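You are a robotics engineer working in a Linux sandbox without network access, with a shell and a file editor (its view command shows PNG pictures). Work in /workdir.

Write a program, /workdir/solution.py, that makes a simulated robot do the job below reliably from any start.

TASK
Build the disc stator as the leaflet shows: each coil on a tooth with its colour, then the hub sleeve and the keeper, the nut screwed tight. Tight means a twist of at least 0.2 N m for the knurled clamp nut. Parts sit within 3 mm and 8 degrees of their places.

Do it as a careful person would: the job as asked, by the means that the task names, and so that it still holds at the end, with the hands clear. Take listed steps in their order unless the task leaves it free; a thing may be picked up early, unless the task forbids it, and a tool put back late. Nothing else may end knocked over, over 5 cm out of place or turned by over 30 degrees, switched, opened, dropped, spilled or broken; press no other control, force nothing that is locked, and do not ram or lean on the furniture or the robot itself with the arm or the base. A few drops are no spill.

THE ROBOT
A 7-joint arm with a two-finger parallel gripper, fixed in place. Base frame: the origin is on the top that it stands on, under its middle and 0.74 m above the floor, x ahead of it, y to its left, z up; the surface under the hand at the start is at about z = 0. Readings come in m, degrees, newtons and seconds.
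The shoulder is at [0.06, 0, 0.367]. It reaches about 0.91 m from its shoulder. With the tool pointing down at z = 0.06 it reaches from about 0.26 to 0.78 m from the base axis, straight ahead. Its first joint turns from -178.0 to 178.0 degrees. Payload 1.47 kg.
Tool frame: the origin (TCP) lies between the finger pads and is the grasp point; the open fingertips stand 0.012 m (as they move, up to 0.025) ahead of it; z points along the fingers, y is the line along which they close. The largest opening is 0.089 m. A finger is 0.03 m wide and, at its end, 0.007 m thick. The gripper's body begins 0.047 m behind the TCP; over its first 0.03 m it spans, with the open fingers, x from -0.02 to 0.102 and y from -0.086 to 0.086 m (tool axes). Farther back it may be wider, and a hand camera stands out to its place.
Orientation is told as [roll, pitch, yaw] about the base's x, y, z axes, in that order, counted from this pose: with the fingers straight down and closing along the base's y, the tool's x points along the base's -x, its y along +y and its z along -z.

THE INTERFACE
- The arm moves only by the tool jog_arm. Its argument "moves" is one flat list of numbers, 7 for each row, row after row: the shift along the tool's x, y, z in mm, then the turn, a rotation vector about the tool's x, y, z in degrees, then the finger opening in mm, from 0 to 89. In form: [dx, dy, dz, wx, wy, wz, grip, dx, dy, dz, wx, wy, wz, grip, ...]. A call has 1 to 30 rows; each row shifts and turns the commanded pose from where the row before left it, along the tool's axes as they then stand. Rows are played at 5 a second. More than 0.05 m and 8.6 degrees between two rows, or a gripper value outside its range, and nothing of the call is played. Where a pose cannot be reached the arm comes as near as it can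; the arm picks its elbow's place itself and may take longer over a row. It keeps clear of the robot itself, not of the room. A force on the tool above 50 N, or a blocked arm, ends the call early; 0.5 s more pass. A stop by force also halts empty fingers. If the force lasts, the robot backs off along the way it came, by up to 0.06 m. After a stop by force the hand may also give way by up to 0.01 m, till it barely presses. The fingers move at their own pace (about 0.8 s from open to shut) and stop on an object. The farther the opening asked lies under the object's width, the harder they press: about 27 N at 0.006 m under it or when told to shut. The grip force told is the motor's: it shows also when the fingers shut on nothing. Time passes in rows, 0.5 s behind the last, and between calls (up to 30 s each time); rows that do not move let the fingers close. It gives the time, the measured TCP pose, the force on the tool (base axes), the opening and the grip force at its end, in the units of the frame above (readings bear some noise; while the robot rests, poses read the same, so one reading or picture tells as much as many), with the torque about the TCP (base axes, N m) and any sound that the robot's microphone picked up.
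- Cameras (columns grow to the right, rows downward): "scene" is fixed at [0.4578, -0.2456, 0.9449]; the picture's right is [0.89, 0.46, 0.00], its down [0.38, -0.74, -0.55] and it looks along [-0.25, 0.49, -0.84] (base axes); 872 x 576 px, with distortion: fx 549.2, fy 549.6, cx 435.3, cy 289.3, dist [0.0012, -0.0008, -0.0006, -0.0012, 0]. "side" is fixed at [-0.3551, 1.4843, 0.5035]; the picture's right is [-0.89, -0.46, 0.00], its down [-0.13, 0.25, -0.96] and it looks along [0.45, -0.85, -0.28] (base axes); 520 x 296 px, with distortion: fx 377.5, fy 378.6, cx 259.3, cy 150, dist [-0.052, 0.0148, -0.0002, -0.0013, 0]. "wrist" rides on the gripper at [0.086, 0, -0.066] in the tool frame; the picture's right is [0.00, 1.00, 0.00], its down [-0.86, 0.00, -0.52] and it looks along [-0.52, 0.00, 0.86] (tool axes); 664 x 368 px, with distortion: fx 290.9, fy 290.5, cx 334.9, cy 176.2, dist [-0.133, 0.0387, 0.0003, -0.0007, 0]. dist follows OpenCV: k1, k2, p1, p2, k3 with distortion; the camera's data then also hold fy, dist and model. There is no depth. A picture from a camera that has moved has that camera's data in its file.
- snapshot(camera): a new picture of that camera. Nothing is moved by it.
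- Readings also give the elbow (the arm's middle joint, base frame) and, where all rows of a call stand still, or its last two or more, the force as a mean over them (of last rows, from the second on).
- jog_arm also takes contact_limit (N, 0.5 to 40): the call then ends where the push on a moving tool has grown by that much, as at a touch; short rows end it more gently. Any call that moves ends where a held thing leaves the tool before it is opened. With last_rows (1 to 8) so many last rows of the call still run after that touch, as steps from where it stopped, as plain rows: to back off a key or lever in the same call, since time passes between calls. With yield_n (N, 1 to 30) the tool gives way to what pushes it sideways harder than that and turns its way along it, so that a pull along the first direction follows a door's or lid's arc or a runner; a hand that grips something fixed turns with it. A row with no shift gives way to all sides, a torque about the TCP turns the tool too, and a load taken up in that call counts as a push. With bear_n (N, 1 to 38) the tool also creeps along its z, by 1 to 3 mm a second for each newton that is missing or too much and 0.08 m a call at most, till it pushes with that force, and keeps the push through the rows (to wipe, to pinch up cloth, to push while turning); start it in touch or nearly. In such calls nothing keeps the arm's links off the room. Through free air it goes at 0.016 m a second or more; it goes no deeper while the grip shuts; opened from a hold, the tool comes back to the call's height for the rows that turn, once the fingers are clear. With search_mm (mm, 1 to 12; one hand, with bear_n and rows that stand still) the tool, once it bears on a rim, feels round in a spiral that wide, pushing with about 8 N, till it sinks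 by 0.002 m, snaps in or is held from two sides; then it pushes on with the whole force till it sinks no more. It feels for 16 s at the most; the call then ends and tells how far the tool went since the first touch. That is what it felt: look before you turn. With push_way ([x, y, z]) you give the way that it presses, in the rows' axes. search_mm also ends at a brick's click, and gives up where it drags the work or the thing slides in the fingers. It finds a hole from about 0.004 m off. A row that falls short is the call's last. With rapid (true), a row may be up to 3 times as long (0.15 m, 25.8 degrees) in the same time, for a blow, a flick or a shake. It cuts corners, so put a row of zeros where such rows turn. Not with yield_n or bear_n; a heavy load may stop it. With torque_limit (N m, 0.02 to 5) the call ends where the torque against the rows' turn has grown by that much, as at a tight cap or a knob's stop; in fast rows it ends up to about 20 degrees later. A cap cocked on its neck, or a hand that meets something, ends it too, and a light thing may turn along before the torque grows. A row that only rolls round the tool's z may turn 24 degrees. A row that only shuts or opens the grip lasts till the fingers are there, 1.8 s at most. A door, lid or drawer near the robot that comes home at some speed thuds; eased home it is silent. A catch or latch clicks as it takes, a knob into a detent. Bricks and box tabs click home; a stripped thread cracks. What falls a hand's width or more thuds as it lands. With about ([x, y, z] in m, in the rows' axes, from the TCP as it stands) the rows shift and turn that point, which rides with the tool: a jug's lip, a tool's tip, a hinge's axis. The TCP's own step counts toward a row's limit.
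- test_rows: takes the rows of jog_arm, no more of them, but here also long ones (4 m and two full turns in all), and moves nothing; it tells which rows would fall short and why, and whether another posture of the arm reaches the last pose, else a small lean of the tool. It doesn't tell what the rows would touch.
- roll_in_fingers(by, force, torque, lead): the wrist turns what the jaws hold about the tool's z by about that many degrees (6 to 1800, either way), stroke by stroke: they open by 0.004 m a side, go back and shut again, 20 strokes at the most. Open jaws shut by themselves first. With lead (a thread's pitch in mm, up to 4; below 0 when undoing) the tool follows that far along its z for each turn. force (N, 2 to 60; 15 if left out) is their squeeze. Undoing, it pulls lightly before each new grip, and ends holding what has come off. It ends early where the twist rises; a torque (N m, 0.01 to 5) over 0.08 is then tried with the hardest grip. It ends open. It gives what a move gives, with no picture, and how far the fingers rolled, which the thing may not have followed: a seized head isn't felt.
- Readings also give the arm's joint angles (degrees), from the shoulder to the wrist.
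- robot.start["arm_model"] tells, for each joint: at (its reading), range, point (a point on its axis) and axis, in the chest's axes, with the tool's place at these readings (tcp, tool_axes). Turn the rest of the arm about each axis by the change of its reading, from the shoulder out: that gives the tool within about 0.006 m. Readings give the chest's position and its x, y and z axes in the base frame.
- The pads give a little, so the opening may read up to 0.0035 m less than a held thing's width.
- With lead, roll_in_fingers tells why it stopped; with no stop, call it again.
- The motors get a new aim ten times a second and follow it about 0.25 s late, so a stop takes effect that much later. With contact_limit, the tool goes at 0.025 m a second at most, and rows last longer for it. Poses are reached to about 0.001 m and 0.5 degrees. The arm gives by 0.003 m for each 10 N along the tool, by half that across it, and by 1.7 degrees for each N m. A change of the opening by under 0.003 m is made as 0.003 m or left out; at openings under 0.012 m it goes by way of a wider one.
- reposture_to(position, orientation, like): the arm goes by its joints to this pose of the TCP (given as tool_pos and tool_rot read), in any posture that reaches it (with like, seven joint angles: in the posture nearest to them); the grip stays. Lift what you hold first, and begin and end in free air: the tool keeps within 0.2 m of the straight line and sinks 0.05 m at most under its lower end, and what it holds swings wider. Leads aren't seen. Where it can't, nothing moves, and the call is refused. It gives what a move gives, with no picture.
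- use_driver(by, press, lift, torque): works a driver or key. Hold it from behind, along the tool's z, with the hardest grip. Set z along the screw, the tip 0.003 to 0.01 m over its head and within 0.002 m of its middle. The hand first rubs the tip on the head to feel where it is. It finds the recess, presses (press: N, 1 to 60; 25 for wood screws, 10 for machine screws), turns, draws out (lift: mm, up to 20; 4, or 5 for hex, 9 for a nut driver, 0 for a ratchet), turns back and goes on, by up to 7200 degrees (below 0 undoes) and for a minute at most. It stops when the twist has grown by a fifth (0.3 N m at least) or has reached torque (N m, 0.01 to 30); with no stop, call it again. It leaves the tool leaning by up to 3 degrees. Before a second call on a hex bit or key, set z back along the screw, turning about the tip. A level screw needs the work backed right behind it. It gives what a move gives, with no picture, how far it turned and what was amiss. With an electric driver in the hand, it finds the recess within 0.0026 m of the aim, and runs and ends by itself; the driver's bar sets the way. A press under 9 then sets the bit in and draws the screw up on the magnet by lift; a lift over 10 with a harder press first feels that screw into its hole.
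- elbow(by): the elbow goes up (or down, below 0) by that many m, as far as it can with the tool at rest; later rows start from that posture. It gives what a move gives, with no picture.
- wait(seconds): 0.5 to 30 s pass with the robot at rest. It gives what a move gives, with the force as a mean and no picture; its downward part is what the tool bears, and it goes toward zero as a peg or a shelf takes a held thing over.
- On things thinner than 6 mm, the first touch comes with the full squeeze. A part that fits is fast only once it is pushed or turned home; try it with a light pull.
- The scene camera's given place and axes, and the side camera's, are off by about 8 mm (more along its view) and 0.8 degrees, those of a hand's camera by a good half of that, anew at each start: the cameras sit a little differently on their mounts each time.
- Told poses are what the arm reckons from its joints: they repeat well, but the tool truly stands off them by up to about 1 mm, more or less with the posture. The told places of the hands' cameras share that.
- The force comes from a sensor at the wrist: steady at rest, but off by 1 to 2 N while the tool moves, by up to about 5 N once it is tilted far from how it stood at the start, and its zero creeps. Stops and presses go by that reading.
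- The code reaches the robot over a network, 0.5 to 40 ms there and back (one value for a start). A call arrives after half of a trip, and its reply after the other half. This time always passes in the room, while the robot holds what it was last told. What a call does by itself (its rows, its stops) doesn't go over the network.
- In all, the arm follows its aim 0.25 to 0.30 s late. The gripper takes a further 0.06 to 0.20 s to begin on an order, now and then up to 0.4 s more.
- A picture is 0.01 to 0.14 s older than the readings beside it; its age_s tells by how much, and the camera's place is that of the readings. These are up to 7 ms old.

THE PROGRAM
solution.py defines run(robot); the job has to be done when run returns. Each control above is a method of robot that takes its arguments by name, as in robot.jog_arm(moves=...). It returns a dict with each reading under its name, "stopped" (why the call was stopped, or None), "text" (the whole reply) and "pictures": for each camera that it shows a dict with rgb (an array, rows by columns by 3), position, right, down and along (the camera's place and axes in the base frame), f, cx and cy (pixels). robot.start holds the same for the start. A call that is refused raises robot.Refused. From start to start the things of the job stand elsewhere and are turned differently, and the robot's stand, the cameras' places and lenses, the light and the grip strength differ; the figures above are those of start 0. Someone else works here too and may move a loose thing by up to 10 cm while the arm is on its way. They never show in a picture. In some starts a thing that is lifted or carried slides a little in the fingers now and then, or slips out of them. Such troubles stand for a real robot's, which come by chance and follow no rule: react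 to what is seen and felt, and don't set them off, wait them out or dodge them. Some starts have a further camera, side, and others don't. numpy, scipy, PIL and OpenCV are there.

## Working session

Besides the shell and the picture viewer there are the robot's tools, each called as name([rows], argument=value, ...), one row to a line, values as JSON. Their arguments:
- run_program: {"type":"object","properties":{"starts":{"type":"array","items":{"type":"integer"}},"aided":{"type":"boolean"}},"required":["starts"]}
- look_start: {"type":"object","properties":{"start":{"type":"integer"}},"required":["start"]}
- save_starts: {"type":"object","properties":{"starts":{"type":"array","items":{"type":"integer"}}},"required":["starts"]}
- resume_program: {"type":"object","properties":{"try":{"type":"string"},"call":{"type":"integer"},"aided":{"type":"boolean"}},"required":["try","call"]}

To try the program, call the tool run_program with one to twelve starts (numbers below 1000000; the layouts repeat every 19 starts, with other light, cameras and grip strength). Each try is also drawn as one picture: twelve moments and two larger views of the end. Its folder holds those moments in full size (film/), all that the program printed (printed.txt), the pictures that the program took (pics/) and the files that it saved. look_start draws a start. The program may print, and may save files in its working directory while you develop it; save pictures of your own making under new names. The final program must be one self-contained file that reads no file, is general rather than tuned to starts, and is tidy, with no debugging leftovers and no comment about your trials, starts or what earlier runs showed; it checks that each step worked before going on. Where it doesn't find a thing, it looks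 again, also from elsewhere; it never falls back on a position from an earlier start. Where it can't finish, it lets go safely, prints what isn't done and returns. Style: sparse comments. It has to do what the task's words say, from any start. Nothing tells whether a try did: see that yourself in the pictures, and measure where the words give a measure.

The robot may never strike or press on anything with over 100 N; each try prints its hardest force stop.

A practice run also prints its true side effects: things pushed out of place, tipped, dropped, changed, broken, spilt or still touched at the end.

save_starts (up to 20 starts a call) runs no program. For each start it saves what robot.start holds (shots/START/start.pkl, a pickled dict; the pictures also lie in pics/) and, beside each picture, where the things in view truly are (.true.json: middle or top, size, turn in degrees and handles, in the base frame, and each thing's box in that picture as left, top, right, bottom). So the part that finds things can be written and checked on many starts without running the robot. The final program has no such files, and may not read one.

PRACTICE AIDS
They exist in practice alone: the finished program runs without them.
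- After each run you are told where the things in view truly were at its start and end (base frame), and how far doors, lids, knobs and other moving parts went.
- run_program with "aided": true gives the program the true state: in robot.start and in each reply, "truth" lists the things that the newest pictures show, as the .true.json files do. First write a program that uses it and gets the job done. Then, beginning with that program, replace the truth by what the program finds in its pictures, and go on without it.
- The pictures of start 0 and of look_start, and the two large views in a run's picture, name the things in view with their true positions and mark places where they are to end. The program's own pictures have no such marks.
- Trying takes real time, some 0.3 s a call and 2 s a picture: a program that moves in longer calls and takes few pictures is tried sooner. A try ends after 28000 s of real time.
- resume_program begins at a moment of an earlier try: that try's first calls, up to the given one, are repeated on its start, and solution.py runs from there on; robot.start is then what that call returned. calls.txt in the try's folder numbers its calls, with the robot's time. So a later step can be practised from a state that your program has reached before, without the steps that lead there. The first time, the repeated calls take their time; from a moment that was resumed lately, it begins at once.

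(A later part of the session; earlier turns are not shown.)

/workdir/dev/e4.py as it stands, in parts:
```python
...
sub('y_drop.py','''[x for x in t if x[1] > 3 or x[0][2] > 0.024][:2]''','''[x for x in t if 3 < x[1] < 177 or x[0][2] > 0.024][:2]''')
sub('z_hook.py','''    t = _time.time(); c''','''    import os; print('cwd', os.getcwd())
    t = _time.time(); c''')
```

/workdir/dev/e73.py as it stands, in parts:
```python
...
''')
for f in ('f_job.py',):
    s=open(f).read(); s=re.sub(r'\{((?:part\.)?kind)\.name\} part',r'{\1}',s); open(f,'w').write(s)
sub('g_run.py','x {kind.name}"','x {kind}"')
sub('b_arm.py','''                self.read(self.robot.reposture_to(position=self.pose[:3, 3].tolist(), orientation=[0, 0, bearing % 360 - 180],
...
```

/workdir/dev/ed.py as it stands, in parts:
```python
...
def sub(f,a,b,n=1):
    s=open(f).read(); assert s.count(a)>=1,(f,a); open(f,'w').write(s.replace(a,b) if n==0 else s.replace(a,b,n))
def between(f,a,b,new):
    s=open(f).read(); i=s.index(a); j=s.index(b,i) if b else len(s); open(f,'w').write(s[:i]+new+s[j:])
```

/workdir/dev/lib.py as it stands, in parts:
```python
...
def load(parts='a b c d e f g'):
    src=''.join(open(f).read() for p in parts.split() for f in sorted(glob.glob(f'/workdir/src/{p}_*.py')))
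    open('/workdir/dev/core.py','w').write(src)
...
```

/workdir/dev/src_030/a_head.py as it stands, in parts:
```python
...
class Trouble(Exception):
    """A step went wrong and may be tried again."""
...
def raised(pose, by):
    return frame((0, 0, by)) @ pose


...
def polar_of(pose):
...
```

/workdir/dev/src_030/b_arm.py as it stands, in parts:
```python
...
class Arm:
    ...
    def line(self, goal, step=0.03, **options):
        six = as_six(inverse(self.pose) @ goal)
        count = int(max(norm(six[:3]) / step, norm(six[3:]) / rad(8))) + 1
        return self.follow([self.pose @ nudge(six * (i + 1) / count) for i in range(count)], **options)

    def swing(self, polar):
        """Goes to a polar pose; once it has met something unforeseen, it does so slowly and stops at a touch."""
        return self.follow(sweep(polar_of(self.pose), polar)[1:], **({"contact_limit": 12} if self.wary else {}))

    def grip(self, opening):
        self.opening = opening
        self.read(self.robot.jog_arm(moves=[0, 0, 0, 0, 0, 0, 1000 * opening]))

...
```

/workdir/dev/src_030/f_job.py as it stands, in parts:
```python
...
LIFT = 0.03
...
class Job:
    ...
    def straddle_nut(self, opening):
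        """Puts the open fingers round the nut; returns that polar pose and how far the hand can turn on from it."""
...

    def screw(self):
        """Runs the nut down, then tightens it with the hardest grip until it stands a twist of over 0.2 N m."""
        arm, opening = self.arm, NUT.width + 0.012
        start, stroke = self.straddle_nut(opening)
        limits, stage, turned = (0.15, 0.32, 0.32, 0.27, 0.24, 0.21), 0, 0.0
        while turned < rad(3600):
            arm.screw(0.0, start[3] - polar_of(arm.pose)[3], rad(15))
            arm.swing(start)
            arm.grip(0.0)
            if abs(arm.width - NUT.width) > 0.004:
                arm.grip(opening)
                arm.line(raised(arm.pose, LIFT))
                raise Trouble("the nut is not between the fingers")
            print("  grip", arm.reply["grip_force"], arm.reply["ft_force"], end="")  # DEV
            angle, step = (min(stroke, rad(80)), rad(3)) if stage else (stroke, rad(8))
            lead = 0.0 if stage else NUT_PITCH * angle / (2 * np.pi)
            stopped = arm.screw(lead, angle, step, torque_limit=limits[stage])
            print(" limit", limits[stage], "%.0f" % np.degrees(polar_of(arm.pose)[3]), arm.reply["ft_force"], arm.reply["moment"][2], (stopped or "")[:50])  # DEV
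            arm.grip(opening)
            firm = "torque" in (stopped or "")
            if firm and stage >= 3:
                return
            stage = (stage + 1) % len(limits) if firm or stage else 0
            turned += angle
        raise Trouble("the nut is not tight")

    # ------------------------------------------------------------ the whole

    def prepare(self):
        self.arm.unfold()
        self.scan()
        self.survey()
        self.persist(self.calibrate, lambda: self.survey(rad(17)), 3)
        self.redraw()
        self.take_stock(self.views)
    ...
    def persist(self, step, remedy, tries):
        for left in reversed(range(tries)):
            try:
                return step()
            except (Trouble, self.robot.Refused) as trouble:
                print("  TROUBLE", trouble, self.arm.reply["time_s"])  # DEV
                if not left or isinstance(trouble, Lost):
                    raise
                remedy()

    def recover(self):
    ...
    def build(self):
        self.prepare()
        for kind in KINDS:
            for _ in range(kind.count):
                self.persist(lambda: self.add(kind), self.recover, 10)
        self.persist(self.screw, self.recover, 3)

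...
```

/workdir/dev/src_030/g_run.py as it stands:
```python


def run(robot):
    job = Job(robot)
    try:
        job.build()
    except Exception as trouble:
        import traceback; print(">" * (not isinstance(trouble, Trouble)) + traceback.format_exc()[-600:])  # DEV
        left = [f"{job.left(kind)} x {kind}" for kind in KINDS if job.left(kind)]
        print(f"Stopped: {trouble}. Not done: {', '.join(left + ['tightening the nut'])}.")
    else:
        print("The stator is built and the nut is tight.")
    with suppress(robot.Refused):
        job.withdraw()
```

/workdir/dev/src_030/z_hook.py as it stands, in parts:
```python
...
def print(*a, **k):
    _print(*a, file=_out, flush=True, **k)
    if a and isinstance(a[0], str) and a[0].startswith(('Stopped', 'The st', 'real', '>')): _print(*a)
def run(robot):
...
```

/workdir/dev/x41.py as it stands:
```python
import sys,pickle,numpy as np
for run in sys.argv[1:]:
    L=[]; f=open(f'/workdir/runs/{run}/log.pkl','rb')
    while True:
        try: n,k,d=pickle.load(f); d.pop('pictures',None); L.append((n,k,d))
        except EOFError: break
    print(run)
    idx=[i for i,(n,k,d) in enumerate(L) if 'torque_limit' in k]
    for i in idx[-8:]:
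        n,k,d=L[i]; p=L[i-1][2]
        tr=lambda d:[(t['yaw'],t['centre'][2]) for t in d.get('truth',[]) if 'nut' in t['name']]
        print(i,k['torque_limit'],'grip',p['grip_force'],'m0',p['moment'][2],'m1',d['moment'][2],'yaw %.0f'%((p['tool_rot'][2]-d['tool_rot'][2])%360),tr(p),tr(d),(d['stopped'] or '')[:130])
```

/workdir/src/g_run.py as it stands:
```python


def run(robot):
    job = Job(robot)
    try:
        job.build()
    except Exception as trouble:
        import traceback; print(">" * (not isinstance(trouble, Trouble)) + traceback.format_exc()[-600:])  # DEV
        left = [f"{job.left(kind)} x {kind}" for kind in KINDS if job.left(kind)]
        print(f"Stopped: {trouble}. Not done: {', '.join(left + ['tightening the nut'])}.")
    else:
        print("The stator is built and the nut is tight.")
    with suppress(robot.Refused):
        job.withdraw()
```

```bash
cd /workdir; grep -h "^  grip" $(find runs -name dev.txt | grep -v "03[12]_") /dev/null | awk '{print $2}' | head -0; for f in $(find runs -name dev.txt); do g=$(grep "^  grip" $f | awk '{s+=$2;n++} END{if(n)printf "%.0f", s/n}'); [ -n "$g" ] && echo "$g $(echo $f | cut -d/ -f2 | cut -dt -f3)"; done | sort -u | awk '{a[$1]=a[$1]" "$2} END{for(k in a)print k":"a[k]}' | sort -n
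cat > solution.py <<'EOF'
def run(robot):
    def nut():
        t = robot.snapshot(camera="wrist").get("truth", [])
        return [x["yaw"] for x in t if "nut" in x["name"] or "disc" in x["name"]]
    def stroke(limit, grip, step=1.0, sign=1, n=30):
        r0 = robot.jog_arm(moves=[0, 0, 0, 0, 0, 0, grip])
        r = robot.jog_arm(moves=[0, 0, 0, 0, 0, sign * step, grip] * n, torque_limit=limit)
        robot.jog_arm(moves=[0, 0, 0, 0, 0, 0, 40])
        went = (r0["tool_rot"][2] - r["tool_rot"][2] + 180) % 360 - 180
        robot.jog_arm(moves=[0, 0, 0, 0, 0, -went / 4, 40] * 4)
        print(limit, "grip", r0["grip_force"], "m0", r0["moment"][2], "m1", r["moment"][2], "went %.1f" % went, (r["stopped"] or "")[:18], nut())
    print(nut())
    for limit in (0.08, 0.08, 0.08, 0.12, 0.12, 0.12, 0.16, 0.16, 0.16, 0.2, 0.2, 0.2, 0.24, 0.24, 0.24, 0.28, 0.28, 0.28, 0.32, 0.32, 0.36, 0.36, 0.4, 0.4):
        stroke(limit, 0)
EOF
```

```text
20: 163
21: 204
22: 1025 124
24: 1022
25: 129
27: 107 113 115 117
28: 1014 1015 1017 1018 1019 1020 1021 1023 1024 1026 1027 106 108 111 112 114 116 119 143 147 148 154 156 161 165 167 185 204 205 206 207
```

resume_program(try="029_start205", call=358, aided=true)

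```text
start 205: the program ran to its end; ended at 672 s after 121 calls; force stops 0; side effects: none; picture: runs/033_start205/film.png
truly, at the start (base frame, m): toothed stator disc middle [0.35, 0.085, 0.029], turned -67.0 degrees; red coil middle [0.156, 0.123, 0.01], turned 35.0 degrees; yellow coil middle [0.602, 0.176, 0.01], turned 55.0 degrees; blue coil middle [0.203, 0.365, 0.01], turned 150.0 degrees; red coil middle [0.571, 0.262, 0.01], turned -36.0 degrees; yellow coil middle [0.236, 0.264, 0.01], turned -115.0 degrees; blue coil middle [0.694, 0.059, 0.01], turned -178.0 degrees; red coil middle [-0.127, 0.281, 0.01], turned 51.0 degrees; yellow coil middle [0.106, 0.371, 0.01], turned -160.0 degrees; blue coil middle [0.369, 0.251, 0.01], turned 113.0 degrees; hub sleeve middle [0.742, 0.147, 0.01], turned -66.0 degrees; coil keeper middle [0.057, 0.248, 0.009], turned -32.0 degrees; knurled clamp nut middle [0.408, 0.37, 0.008], turned -5.0 degrees; leaflet middle [0.268, 0.536, 0.133], turned 3.0 degrees
truly, at the end (base frame, m): toothed stator disc middle [0.349, 0.084, 0.029], turned -67.0 degrees; red coil middle [0.357, 0.143, 0.022], turned 83.0 degrees; yellow coil middle [0.317, 0.134, 0.022], turned 123.0 degrees; blue coil middle [0.392, 0.124, 0.022], turned 43.0 degrees; red coil middle [0.396, 0.049, 0.022], turned -37.0 degrees; yellow coil middle [0.323, 0.032, 0.022], turned -117.0 degrees; blue coil middle [0.363, 0.026, 0.022], turned -77.0 degrees; red coil middle [0.294, 0.061, 0.022], turned -157.0 degrees; yellow coil middle [0.408, 0.088, 0.022], turned 3.0 degrees; blue coil middle [0.292, 0.101, 0.022], turned 163.0 degrees; hub sleeve middle [0.35, 0.084, 0.022], turned -63.0 degrees; coil keeper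 middle [0.35, 0.084, 0.041], turned -110.0 degrees; knurled clamp nut middle [0.349, 0.084, 0.058], turned 83.0 degrees; leaflet middle [0.268, 0.536, 0.133], turned 3.0 degrees
[-67.0, 144.0]
0.08 grip 27.6 m0 0.03 m1 0.05 went 29.8  [-67.0, 114.0]
0.08 grip 28.0 m0 0.05 m1 -0.02 went 8.3 stopped in row 10: [-67.0, 106.0]
0.08 grip 28.0 m0 -0.04 m1 -0.08 went 0.5 stopped in row 3:  [-67.0, 105.0]
0.12 grip 28.0 m0 0.03 m1 -0.07 went 8.5 stopped in row 10: [-67.0, 97.0]
0.12 grip 28.2 m0 0.06 m1 -0.07 went 0.5 stopped in row 3:  [-67.0, 96.0]
0.12 grip 28.2 m0 0.0 m1 -0.09 went 0.5 stopped in row 2:  [-67.0, 96.0]
0.16 grip 28.1 m0 0.0 m1 -0.08 went 0.5 stopped in row 2:  [-67.0, 95.0]
0.16 grip 27.8 m0 0.03 m1 -0.1 went 0.5 stopped in row 2:  [-67.0, 94.0]
0.16 grip 27.4 m0 0.06 m1 -0.1 went 0.4 stopped in row 2:  [-67.0, 94.0]
0.2 grip 27.9 m0 -0.05 m1 -0.16 went 0.6 stopped in row 3:  [-67.0, 93.0]
0.2 grip 28.1 m0 -0.01 m1 -0.11 went 1.0 stopped in row 3:  [-67.0, 93.0]
0.2 grip 28.5 m0 0.04 m1 -0.08 went 2.0 stopped in row 3:  [-67.0, 93.0]
0.24 grip 28.0 m0 0.01 m1 -0.01 went 3.5 stopped in row 5:  [-67.0, 93.0]
0.24 grip 28.0 m0 0.04 m1 -0.14 went 3.6 stopped in row 6:  [-67.0, 93.0]
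0.24 grip 28.2 m0 0.03 m1 -0.02 went 5.3 stopped in row 7:  [-67.0, 92.0]
0.28 grip 27.7 m0 0.02 m1 -0.09 went 9.2 stopped in row 11: [-67.0, 91.0]
0.28 grip 28.3 m0 -0.03 m1 0.04 went 7.6 stopped in row 9:  [-67.0, 90.0]
0.28 grip 27.8 m0 -0.01 m1 -0.08 went 8.6 stopped in row 10: [-67.0, 89.0]
0.32 grip 27.9 m0 -0.02 m1 0.0 went 11.0 stopped in row 13: [-67.0, 88.0]
0.32 grip 27.7 m0 -0.06 m1 -0.05 went 13.5 stopped in row 15: [-67.0, 88.0]
0.36 grip 27.9 m0 0.02 m1 0.1 went 30.0  [-67.0, 86.0]
0.36 grip 27.9 m0 0.01 m1 0.1 went 30.2  [-67.0, 85.0]
0.4 grip 28.0 m0 0.03 m1 0.15 went 29.4  [-67.0, 84.0]
0.4 grip 27.9 m0 0.06 m1 0.14 went 30.1  [-67.0, 83.0]
```

```bash
cd /workdir/dev; cp final_030.py ../solution.py; cat > x42.py <<'EOF'
import sys,pickle,glob,numpy as np
for run in sys.argv[1:]:
    L=[]; f=open(glob.glob(f'/workdir/runs/{run}/log.pkl')[0],'rb')
    while True:
        try: n,k,d=pickle.load(f); d.pop('pictures',None); L.append((n,k,d))
        except EOFError: break
    print(run, [(int(d['time_s']),round(k['moves'][6]),round(1000*d['grip_width'],1),d['grip_force']) for n,k,d in L if n=='jog_arm' and len(k['moves'])==7 and not any(k['moves'][:6]) and d['grip_force']>5][:22])
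EOF
python3 x42.py 029_start1025 028_start163 028_start204 029_start204 029_start1022 029_start205; python3 x41.py 028_start163
```

```text
029_start1025 [(130, 30, 42.1, 20.9), (160, 30, 42.1, 21.7), (176, 30, 46.5, 21.6), (195, 30, 49.7, 22.2), (214, 30, 42.1, 21.9), (265, 30, 42.1, 21.7), (308, 30, 42.1, 22.4), (330, 30, 46.5, 21.8), (351, 30, 42.1, 21.4), (370, 30, 42.1, 22.1), (393, 30, 46.5, 21.5), (411, 16, 27.6, 22.2), (425, 16, 28.1, 22.1), (463, 21, 33.6, 21.8), (476, 21, 33.6, 21.9), (521, 21, 34.0, 22.3), (537, 21, 34.0, 22.1), (554, 16, 27.6, 21.7), (566, 16, 27.6, 21.8), (576, 16, 27.6, 21.5), (596, 0, 27.6, 22.3), (607, 0, 28.1, 22.5)]
028_start163 [(111, 30, 42.2, 20.0), (136, 30, 42.2, 19.5), (160, 30, 46.2, 19.3), (176, 30, 42.2, 20.0), (196, 30, 42.2, 20.1), (217, 30, 42.2, 20.1), (239, 30, 42.2, 19.3), (258, 30, 42.2, 19.6), (275, 30, 42.2, 20.1), (296, 30, 42.2, 19.9), (316, 16, 27.2, 19.5), (333, 21, 33.7, 19.8), (350, 16, 27.9, 20.0), (365, 0, 27.5, 19.7), (376, 0, 27.5, 19.8), (387, 0, 27.2, 20.5), (399, 0, 27.5, 20.3), (410, 0, 27.9, 20.5), (421, 0, 27.9, 20.4), (432, 0, 27.9, 19.9), (442, 0, 27.5, 20.4), (453, 0, 27.5, 20.2)]
028_start204 [(80, 30, 41.9, 27.4), (115, 30, 41.9, 27.6), (133, 30, 41.9, 28.1), (156, 30, 41.9, 28.6), (194, 30, 46.4, 27.5), (234, 30, 41.9, 28.7), (255, 30, 41.9, 27.6), (272, 30, 41.9, 28.0), (291, 30, 41.9, 27.5), (312, 16, 27.5, 27.7), (327, 16, 27.5, 28.3), (345, 21, 33.7, 27.8), (360, 21, 33.7, 27.4), (384, 16, 28.1, 27.5), (398, 16, 27.5, 27.3), (453, 0, 23.9, 21.6), (461, 0, 25.6, 20.6), (469, 0, 25.6, 21.1), (477, 0, 25.2, 21.7), (486, 0, 25.2, 21.1), (493, 0, 24.8, 21.3), (502, 0, 25.2, 21.0)]
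029_start204 [(77, 30, 41.9, 28.0), (97, 30, 41.9, 28.1), (116, 30, 41.9, 28.0), (140, 30, 41.9, 28.4), (157, 30, 46.4, 27.7), (197, 30, 41.9, 27.4), (216, 30, 41.9, 27.9), (236, 30, 41.9, 28.3), (254, 30, 41.9, 28.2), (274, 16, 27.5, 28.5), (287, 16, 28.1, 27.6), (312, 21, 34.0, 27.8), (327, 21, 34.0, 27.8), (345, 16, 28.1, 27.5), (360, 16, 27.5, 28.4), (379, 0, 28.1, 27.6), (390, 0, 27.5, 27.5), (401, 0, 27.5, 28.4), (411, 0, 27.5, 27.9), (423, 0, 27.5, 28.0), (433, 0, 28.1, 28.1), (444, 0, 28.1, 28.1)]
029_start1022 [(68, 30, 42.1, 23.8), (91, 30, 42.1, 23.9), (117, 30, 46.8, 24.2), (135, 30, 42.1, 23.7), (152, 30, 42.1, 23.5), (174, 30, 42.1, 23.7), (205, 30, 42.1, 24.3), (232, 30, 42.1, 23.4), (251, 30, 42.1, 24.3), (269, 16, 27.6, 24.4), (861, 16, 27.6, 24.0), (878, 16, 27.6, 24.0), (903, 21, 33.3, 23.1), (959, 21, 33.5, 23.8), (971, 21, 33.5, 24.4), (987, 16, 27.6, 24.2), (1031, 16, 28.1, 23.9), (1044, 16, 28.1, 23.8), (1063, 0, 28.1, 24.0), (1074, 0, 27.6, 23.7), (1085, 0, 27.3, 23.3), (1096, 0, 27.6, 24.2)]
029_start205 [(89, 30, 42.0, 28.3), (112, 30, 42.0, 28.3), (141, 30, 46.5, 28.4), (161, 30, 42.0, 28.3), (194, 30, 42.0, 28.2), (223, 30, 42.0, 28.2), (247, 30, 42.0, 27.8), (265, 30, 42.0, 28.1), (283, 30, 42.0, 28.0), (302, 16, 27.6, 27.7), (327, 21, 33.6, 27.8), (346, 16, 27.6, 27.8), (366, 0, 27.6, 27.4), (377, 0, 27.9, 28.1), (389, 0, 27.9, 27.7), (400, 0, 27.6, 28.5), (411, 0, 27.6, 27.6), (422, 0, 27.6, 28.0), (434, 0, 27.9, 27.8), (445, 0, 27.9, 28.1), (456, 0, 27.9, 27.5), (467, 0, 27.6, 27.5)]
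028_start163
354 0.15 grip 20.2 m0 -0.01 m1 0.0 yaw 176 [(-105.0, 0.06)] [(79.0, 0.06)] 
359 0.15 grip 20.4 m0 0.02 m1 0.02 yaw 176 [(78.0, 0.06)] [(-99.0, 0.059)] 
364 0.15 grip 19.7 m0 -0.01 m1 0.02 yaw 177 [(-99.0, 0.059)] [(84.0, 0.058)] 
369 0.15 grip 19.9 m0 -0.01 m1 -0.15 yaw 52 [(84.0, 0.058)] [(43.0, 0.058)] stopped in row 7: the torque grew by the amount asked; the commanded pose is now the measured one
374 0.32 grip 19.7 m0 -0.01 m1 0.04 yaw 80 [(43.0, 0.058)] [(36.0, 0.058)] 
379 0.32 grip 19.4 m0 0.04 m1 0.03 yaw 80 [(36.0, 0.058)] [(35.0, 0.058)] 
384 0.27 grip 20.0 m0 0.03 m1 0.02 yaw 80 [(35.0, 0.058)] [(34.0, 0.058)] 
389 0.24 grip 20.3 m0 -0.02 m1 -0.07 yaw 21 [(34.0, 0.058)] [(34.0, 0.058)] stopped in row 8: the torque grew by the amount asked; the commanded pose is now the measured one
```

```bash
cd /workdir; tail -4 runs/028_start163/calls.txt; cat > solution.py <<'EOF'
def run(robot):
    def nut():
        t = robot.snapshot(camera="wrist").get("truth", [])
        return [x["yaw"] for x in t if "nut" in x["name"] or "disc" in x["name"]]
    def back(r0, r, grip):
        went = (r0["tool_rot"][2] - r["tool_rot"][2] + 180) % 360 - 180
        robot.jog_arm(moves=[0, 0, 0, 0, 0, -went / 8, grip] * 8)
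        return went
    r0 = robot.start
    print(nut(), r0["tool_pos"], r0["tool_rot"], r0["grip_width"])
    for torque in (0.22, 0.3):
        r = robot.roll_in_fingers(by=60, force=60, torque=torque, lead=1.25)
        print("roll", torque, r["text"][:420].replace("\n", " | "), nut())
        r = robot.jog_arm(moves=[0, 0, 0, 0, 0, 0, 40])
        back(r0, r, 40)
    robot.jog_arm(moves=[0, 0, -16, 0, 0, 0, 40])
    robot.jog_arm(moves=[0, 0, 0, 0, 0, 0, 14])
    for force, limit in ((20, 0.2), (30, 0.24), (30, 0.28), (36, 0.32), (36, 0.36)):
        r = robot.jog_arm(moves=[0, 0, 3, 0, 0, 0, 14] * 5, contact_limit=4)
        r1 = robot.jog_arm(moves=[0, 0, 0, 0, 0, 0, 14] * 5, bear_n=force)
        r = robot.jog_arm(moves=[0, 0, 0, 0, 0, 2, 14] * 15, torque_limit=limit)
        up = robot.jog_arm(moves=[0, 0, -(force * 0.3 + 4), 0, 0, 0, 14])
        print("press", force, limit, r1["tool_pos"][2], r1["ft_force"], r1["moment"][2], "->", r["ft_force"], r["moment"][2], "went %.0f" % back(r1, r, 14), (r["stopped"] or "")[:40], nut())
EOF
```

```text
388 533.2 s jog_arm
389 535.9 s jog_arm
390 536.8 s jog_arm
391 538.4 s jog_arm
```

resume_program(try="028_start163", call=390, aided=true)

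```text
start 163: the program ran to its end; ended at 610 s after 41 calls; force stops 0; side effects: none; picture: runs/034_start163/film.png
truly, at the start (base frame, m): toothed stator disc middle [0.231, 0.348, 0.029], turned 0.0 degrees; red coil middle [0.188, 0.177, 0.01], turned 172.0 degrees; yellow coil middle [0.562, 0.488, 0.01], turned 157.0 degrees; blue coil middle [0.048, 0.42, 0.01], turned 40.0 degrees; red coil middle [0.497, 0.103, 0.01], turned 135.0 degrees; yellow coil middle [-0.079, 0.368, 0.01], turned -119.0 degrees; blue coil middle [0.458, 0.394, 0.01], turned 67.0 degrees; red coil middle [-0.212, 0.389, 0.01], turned 126.0 degrees; yellow coil middle [0.05, 0.319, 0.01], turned -6.0 degrees; blue coil middle [0.283, 0.185, 0.01], turned -49.0 degrees; hub sleeve middle [0.472, 0.179, 0.01], turned -28.0 degrees; coil keeper middle [-0.038, 0.26, 0.009], turned -9.0 degrees; knurled clamp nut middle [0.365, 0.151, 0.008], turned -136.0 degrees
truly, at the end (base frame, m): toothed stator disc middle [0.23, 0.348, 0.029], turned 0.0 degrees; red coil middle [0.282, 0.378, 0.022], turned 30.0 degrees; yellow coil middle [0.25, 0.403, 0.022], turned 70.0 degrees; blue coil middle [0.193, 0.303, 0.022], turned -130.0 degrees; red coil middle [0.18, 0.378, 0.022], turned 150.0 degrees; yellow coil middle [0.173, 0.339, 0.022], turned -170.0 degrees; blue coil middle [0.21, 0.403, 0.022], turned 110.0 degrees; red coil middle [0.231, 0.289, 0.022], turned -90.0 degrees; yellow coil middle [0.268, 0.303, 0.022], turned -50.0 degrees; blue coil middle [0.289, 0.339, 0.022], turned -10.0 degrees; hub sleeve middle [0.23, 0.349, 0.022], turned 3.0 degrees; coil keeper middle [0.231, 0.348, 0.041], turned -39.0 degrees; knurled clamp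 nut middle [0.23, 0.348, 0.058], turned 33.0 degrees; leaflet middle [0.11, 0.574, 0.133], turned 1.0 degrees
[0.0, 34.0] [0.2299, 0.349, 0.0821] [-0.1, 0.3, -49.3] 0.0391
roll 0.22 time_s: 545.1 | tool_pos: [0.2305, 0.3488, 0.082] | tool_rot: [-0.2, -0.1, -109.0] | ft_force: [-0.2, 0.6, 0.3] | mean force: [-0.62, 0.88, 0.28] | moment: [-0.09, -0.02, -0.01] | grip_width: 0.0422 | grip_force: 0.0 | joint angles: [52.9, 17.2, 9.5, 145.4, -8.5, 17.9, -0.9] | elbow: [0.1349, 0.1141, 0.6318] | chest position: [0.0001, 0.0001, 0.3671] | chest axes: [[1.0, 0.0, 0.0], [0.0, 1.0, 0.0], [0.0, 0.0, 1.0]] | fingers rolled: 60.0 | st [0.0, 33.0]
roll 0.3 time_s: 556.7 | tool_pos: [0.2308, 0.3486, 0.0817] | tool_rot: [-0.3, 0.3, -109.4] | ft_force: [-0.4, 0.8, 0.3] | mean force: [-0.48, 1.14, 0.29] | moment: [-0.12, -0.06, -0.01] | grip_width: 0.0422 | grip_force: 0.0 | joint angles: [44.9, 17.8, 16.2, 145.5, -15.1, 17.7, 4.2] | elbow: [0.147, 0.1078, 0.6311] | chest position: [0.0001, 0.0001, 0.3671] | chest axes: [[1.0, 0.0, 0.0], [0.0, 1.0, 0.0], [0.0, 0.0, 1.0]] | fingers rolled: 60.0 | st [0.0, 33.0]
press 20 0.2 0.0915 [-3.1, -4.5, 20.2] -0.02 -> [0.3, -2.5, 17.2] 0.05 went 30  [0.0, 33.0]
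press 30 0.24 0.0913 [-3.9, -7.4, 29.5] -0.04 -> [-0.4, 0.1, 1.9] 0.0 went 1 stopped in row 3: the torque grew by the [0.0, 33.0]
press 30 0.28 0.0913 [-2.8, -6.2, 28.7] 0.02 -> [-0.4, 0.0, 2.2] -0.01 went 4 stopped in row 3: the torque grew by the [0.0, 33.0]
press 36 0.32 0.0913 [-1.7, -10.3, 35.5] 0.16 -> [-1.0, -0.2, 3.1] -0.02 went 19 stopped in row 12: the torque grew by th [0.0, 33.0]
press 36 0.36 0.0911 [-1.1, -8.7, 34.4] 0.1 -> [-2.9, -16.2, 38.3] 0.36 went 29  [0.0, 33.0]
```

```bash
cd /workdir; cat > solution.py <<'EOF'
def run(robot):
    def nut():
        t = robot.snapshot(camera="wrist").get("truth", [])
        return [x["yaw"] for x in t if "nut" in x["name"] or "disc" in x["name"]]
    def back(r0, r, grip):
        went = (r0["tool_rot"][2] - r["tool_rot"][2] + 180) % 360 - 180
        robot.jog_arm(moves=[0, 0, 0, 0, 0, -went / 8, grip] * 8)
        return went
    r0 = robot.start
    print(nut(), r0["tool_pos"], r0["tool_rot"], r0["grip_width"])
    robot.jog_arm(moves=[0, 0, -16, 0, 0, 0, 40])
    robot.jog_arm(moves=[0, 0, 0, 0, 0, 0, 14])
    for force, limit in ((20, 0.1), (20, 0.14), (30, 0.18), (30, 0.22), (30, 0.26), (30, 0.30), (36, 0.34), (36, 0.38), (36, 0.42), (36, 0.5)):
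        r = robot.jog_arm(moves=[0, 0, 3, 0, 0, 0, 14] * 5, contact_limit=4)
        r1 = robot.jog_arm(moves=[0, 0, 0, 0, 0, 0, 14] * 5, bear_n=force)
        r = robot.jog_arm(moves=[0, 0, 0, 0, 0, 1.5, 14] * 20, torque_limit=limit)
        up = robot.jog_arm(moves=[0, 0, -(force * 0.3 + 4) if not r["stopped"] else -4, 0, 0, 0, 14])
        print("press", force, limit, r1["tool_pos"][2], r1["ft_force"], r1["moment"][2], "->", r["ft_force"], r["moment"][2], "went %.0f" % back(r1, r, 14), (r["stopped"] or "")[:20], nut())
EOF
```

```text
(no output)
```

resume_program(try="028_start163", call=370, aided=true)

```text
start 163: the program ran to its end; ended at 598 s after 63 calls; force stops 0; side effects: none; picture: runs/035_start163/film.png
truly, at the start (base frame, m): toothed stator disc middle [0.231, 0.348, 0.029], turned 0.0 degrees; red coil middle [0.188, 0.177, 0.01], turned 172.0 degrees; yellow coil middle [0.562, 0.488, 0.01], turned 157.0 degrees; blue coil middle [0.048, 0.42, 0.01], turned 40.0 degrees; red coil middle [0.497, 0.103, 0.01], turned 135.0 degrees; yellow coil middle [-0.079, 0.368, 0.01], turned -119.0 degrees; blue coil middle [0.458, 0.394, 0.01], turned 67.0 degrees; red coil middle [-0.212, 0.389, 0.01], turned 126.0 degrees; yellow coil middle [0.05, 0.319, 0.01], turned -6.0 degrees; blue coil middle [0.283, 0.185, 0.01], turned -49.0 degrees; hub sleeve middle [0.472, 0.179, 0.01], turned -28.0 degrees; coil keeper middle [-0.038, 0.26, 0.009], turned -9.0 degrees; knurled clamp nut middle [0.365, 0.151, 0.008], turned -136.0 degrees
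truly, at the end (base frame, m): toothed stator disc middle [0.231, 0.349, 0.029], turned 0.0 degrees; red coil middle [0.282, 0.378, 0.022], turned 30.0 degrees; yellow coil middle [0.25, 0.404, 0.022], turned 70.0 degrees; blue coil middle [0.193, 0.304, 0.022], turned -130.0 degrees; red coil middle [0.18, 0.379, 0.022], turned 150.0 degrees; yellow coil middle [0.173, 0.339, 0.022], turned -170.0 degrees; blue coil middle [0.21, 0.404, 0.022], turned 110.0 degrees; red coil middle [0.231, 0.289, 0.022], turned -90.0 degrees; yellow coil middle [0.268, 0.303, 0.022], turned -50.0 degrees; blue coil middle [0.289, 0.339, 0.022], turned -10.0 degrees; hub sleeve middle [0.23, 0.349, 0.022], turned 3.0 degrees; coil keeper middle [0.231, 0.348, 0.041], turned -39.0 degrees; knurled clamp nut middle [0.231, 0.349, 0.058], turned 36.0 degrees; leaflet middle [0.11, 0.574, 0.133], turned 1.0 degrees
[0.0, 43.0] [0.2304, 0.3488, 0.0816] [0.1, 0.0, -79.2] 0.0401
press 20 0.1 0.0917 [-2.8, -5.7, 20.1] 0.01 -> [-0.7, 0.1, 1.4] -0.01 went 0 stopped in row 2: th [0.0, 43.0]
press 20 0.14 0.0914 [-2.8, -5.2, 20.2] -0.01 -> [0.5, 0.6, 0.4] -0.01 went 0 stopped in row 2: th [0.0, 43.0]
press 30 0.18 0.0916 [-2.9, -10.0, 30.7] 0.06 -> [0.6, -3.9, 26.7] 0.17 went 30  [0.0, 39.0]
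press 30 0.22 0.0914 [-2.6, -9.1, 28.5] 0.02 -> [0.7, -3.0, 23.4] 0.19 went 30  [0.0, 39.0]
press 30 0.26 0.0914 [-2.7, -9.5, 29.0] 0.13 -> [0.1, -4.9, 25.4] 0.15 went 30  [0.0, 38.0]
press 30 0.3 0.0915 [-3.3, -10.4, 30.8] 0.06 -> [-0.5, -5.6, 26.8] 0.16 went 30  [0.0, 37.0]
press 36 0.34 0.0913 [-3.9, -11.4, 36.2] 0.06 -> [-1.6, -4.3, 32.1] 0.21 went 30  [0.0, 37.0]
press 36 0.38 0.0914 [-3.9, -11.6, 36.0] -0.06 -> [-0.5, -0.6, 3.2] -0.02 went 19 stopped in row 14: t [0.0, 37.0]
press 36 0.42 0.0911 [-3.3, -11.6, 36.4] 0.04 -> [-1.4, -8.4, 33.4] 0.13 went 30  [0.0, 37.0]
press 36 0.5 0.0911 [-4.2, -10.9, 36.6] 0.08 -> [-2.5, -9.6, 34.5] 0.19 went 30  [0.0, 36.0]
```

```bash
cd /workdir/dev; cat > e74.py <<'EOF'
from ed import *
F='f_job.py'
between(F,'    def screw(self):','    # ------------------------------------------------------------ the whole','''    def wring(self, start, angle, step, lead, limit):
        """Grips the nut at this polar pose and turns it; tells whether the twist rose to the limit."""
        arm, opening = self.arm, self.arm.opening
        arm.screw(0.0, start[3] - polar_of(arm.pose)[3], rad(15))
        arm.swing(start)
        arm.grip(0.0)
        if abs(arm.width - NUT.width) > 0.004:
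            arm.grip(opening)
            arm.line(raised(arm.pose, LIFT))
            raise Trouble("the nut is not between the fingers")
        print("  grip", arm.reply["grip_force"], arm.reply["ft_force"], end="")  # DEV
        stopped = arm.screw(lead * angle / (2 * np.pi), angle, step, torque_limit=limit)
        print(" limit", limit, "%.0f" % np.degrees(polar_of(arm.pose)[3]), arm.reply["ft_force"], arm.reply["moment"][2], (stopped or "")[:50])  # DEV
        arm.grip(opening)
        return "torque" in (stopped or "")

    def screw(self):
        """Runs the nut down and tightens it with the hardest grip; returns the twist that it then stands.

        A weak grip slips on the nut before the highest limit, so the proof goes down the limits."""
        start, stroke = self.straddle_nut(NUT.width + 0.012)
        if any(self.wring(start, stroke, rad(8), NUT_PITCH, 0.15) for _ in range(int(rad(3600) / stroke))):
            for _ in range(4):
                self.wring(start, min(stroke, rad(80)), rad(3), 0.0, 0.32)
            for limit in (0.27, 0.24, 0.24, 0.21, 0.21):
                if self.wring(start, min(stroke, rad(80)), rad(3), 0.0, limit):
                    return limit
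        self.arm.line(raised(self.arm.pose, LIFT))
        raise Trouble("the nut is not tight")

''')
sub(F,'''                print("  TROUBLE", trouble, self.arm.reply["time_s"])  # DEV
                if not left or isinstance(trouble, Lost):
                    raise
''','''                print("  TROUBLE", trouble, self.arm.reply["time_s"])  # DEV
                if not left or isinstance(trouble, Lost):
                    raise
                print(f"Trying again, as {trouble}.")
''')
sub(F,'        self.persist(self.screw, self.recover, 3)','        return self.persist(self.screw, self.recover, 3)')
sub('g_run.py','        job.build()','        twist = job.build()')
sub('g_run.py','print("The stator is built and the nut is tight.")','print(f"The stator is built, and its nut stands a twist of {twist} N m.")')
sub('z_hook.py',"('Stopped', 'The st', 'real', '>')","('Stopped', 'The st', 'real', '>', 'Trying')")
EOF
PYTHONPATH=. python3 e74.py; ./final.sh; python3 lint.py ../solution.py; sed -n '/def straddle_nut/,/the whole/p' ../solution.py
```

```text
1961 ../solution.py
unused def run
    def straddle_nut(self, opening):
        """Puts the open fingers round the nut; returns that polar pose and how far the hand can turn on from it."""
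        def at(twist):
            return np.r_[polar_of(raised(self.room.seat(NUT, 0.0), 0.002) @ grasps(NUT)[0].pose)[:3], twist, 0, 0]

        def approach():
            for half, middle in product(rad([88, 44, 24]), rad([0, 44, -44, 88, -88, 120, -120])):
                poses = sweep(at(middle - half), at(middle + half), angle=rad(20))
                free = self.room.clearance(poses, hand(opening), disc=None).min() > 0.005
                if free and abs(middle) + half < MAX_TWIST and self.travel(raised(poses[0], LIFT), opening, poses):
                    return middle - half, 2 * half
            raise Trouble("there is no room to turn the nut")

        twist, stroke = approach()
        if not self.measure_disc(self.look()):
            self.find_disc_again()
            twist, stroke = approach()
            self.measure_disc(self.look())
        goal = pose_at(at(twist))[0]
        self.arm.line(raised(goal, LIFT - 0.005))
        if self.arm.line(goal, step=0.01, contact_limit=6):
            self.arm.line(raised(goal, LIFT))
            raise Trouble("the fingers met something at the nut")
        return at(twist), stroke

    def wring(self, start, angle, step, lead, limit):
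        """Grips the nut at this polar pose and turns it; tells whether the twist rose to the limit."""
        arm, opening = self.arm, self.arm.opening
        arm.screw(0.0, start[3] - polar_of(arm.pose)[3], rad(15))
        arm.swing(start)
        arm.grip(0.0)
        if abs(arm.width - NUT.width) > 0.004:
            arm.grip(opening)
            arm.line(raised(arm.pose, LIFT))
            raise Trouble("the nut is not between the fingers")
        stopped = arm.screw(lead * angle / (2 * np.pi), angle, step, torque_limit=limit)
        arm.grip(opening)
        return "torque" in (stopped or "")

    def screw(self):
        """Runs the nut down and tightens it with the hardest grip; returns the twist that it then stands.

        A weak grip slips on the nut before the highest limit, so the proof goes down the limits."""
        start, stroke = self.straddle_nut(NUT.width + 0.012)
        if any(self.wring(start, stroke, rad(8), NUT_PITCH, 0.15) for _ in range(int(rad(3600) / stroke))):
            for _ in range(4):
                self.wring(start, min(stroke, rad(80)), rad(3), 0.0, 0.32)
            for limit in (0.27, 0.24, 0.24, 0.21, 0.21):
                if self.wring(start, min(stroke, rad(80)), rad(3), 0.0, limit):
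                    return limit
        self.arm.line(raised(self.arm.pose, LIFT))
        raise Trouble("the nut is not tight")

    # ------------------------------------------------------------ the whole
```

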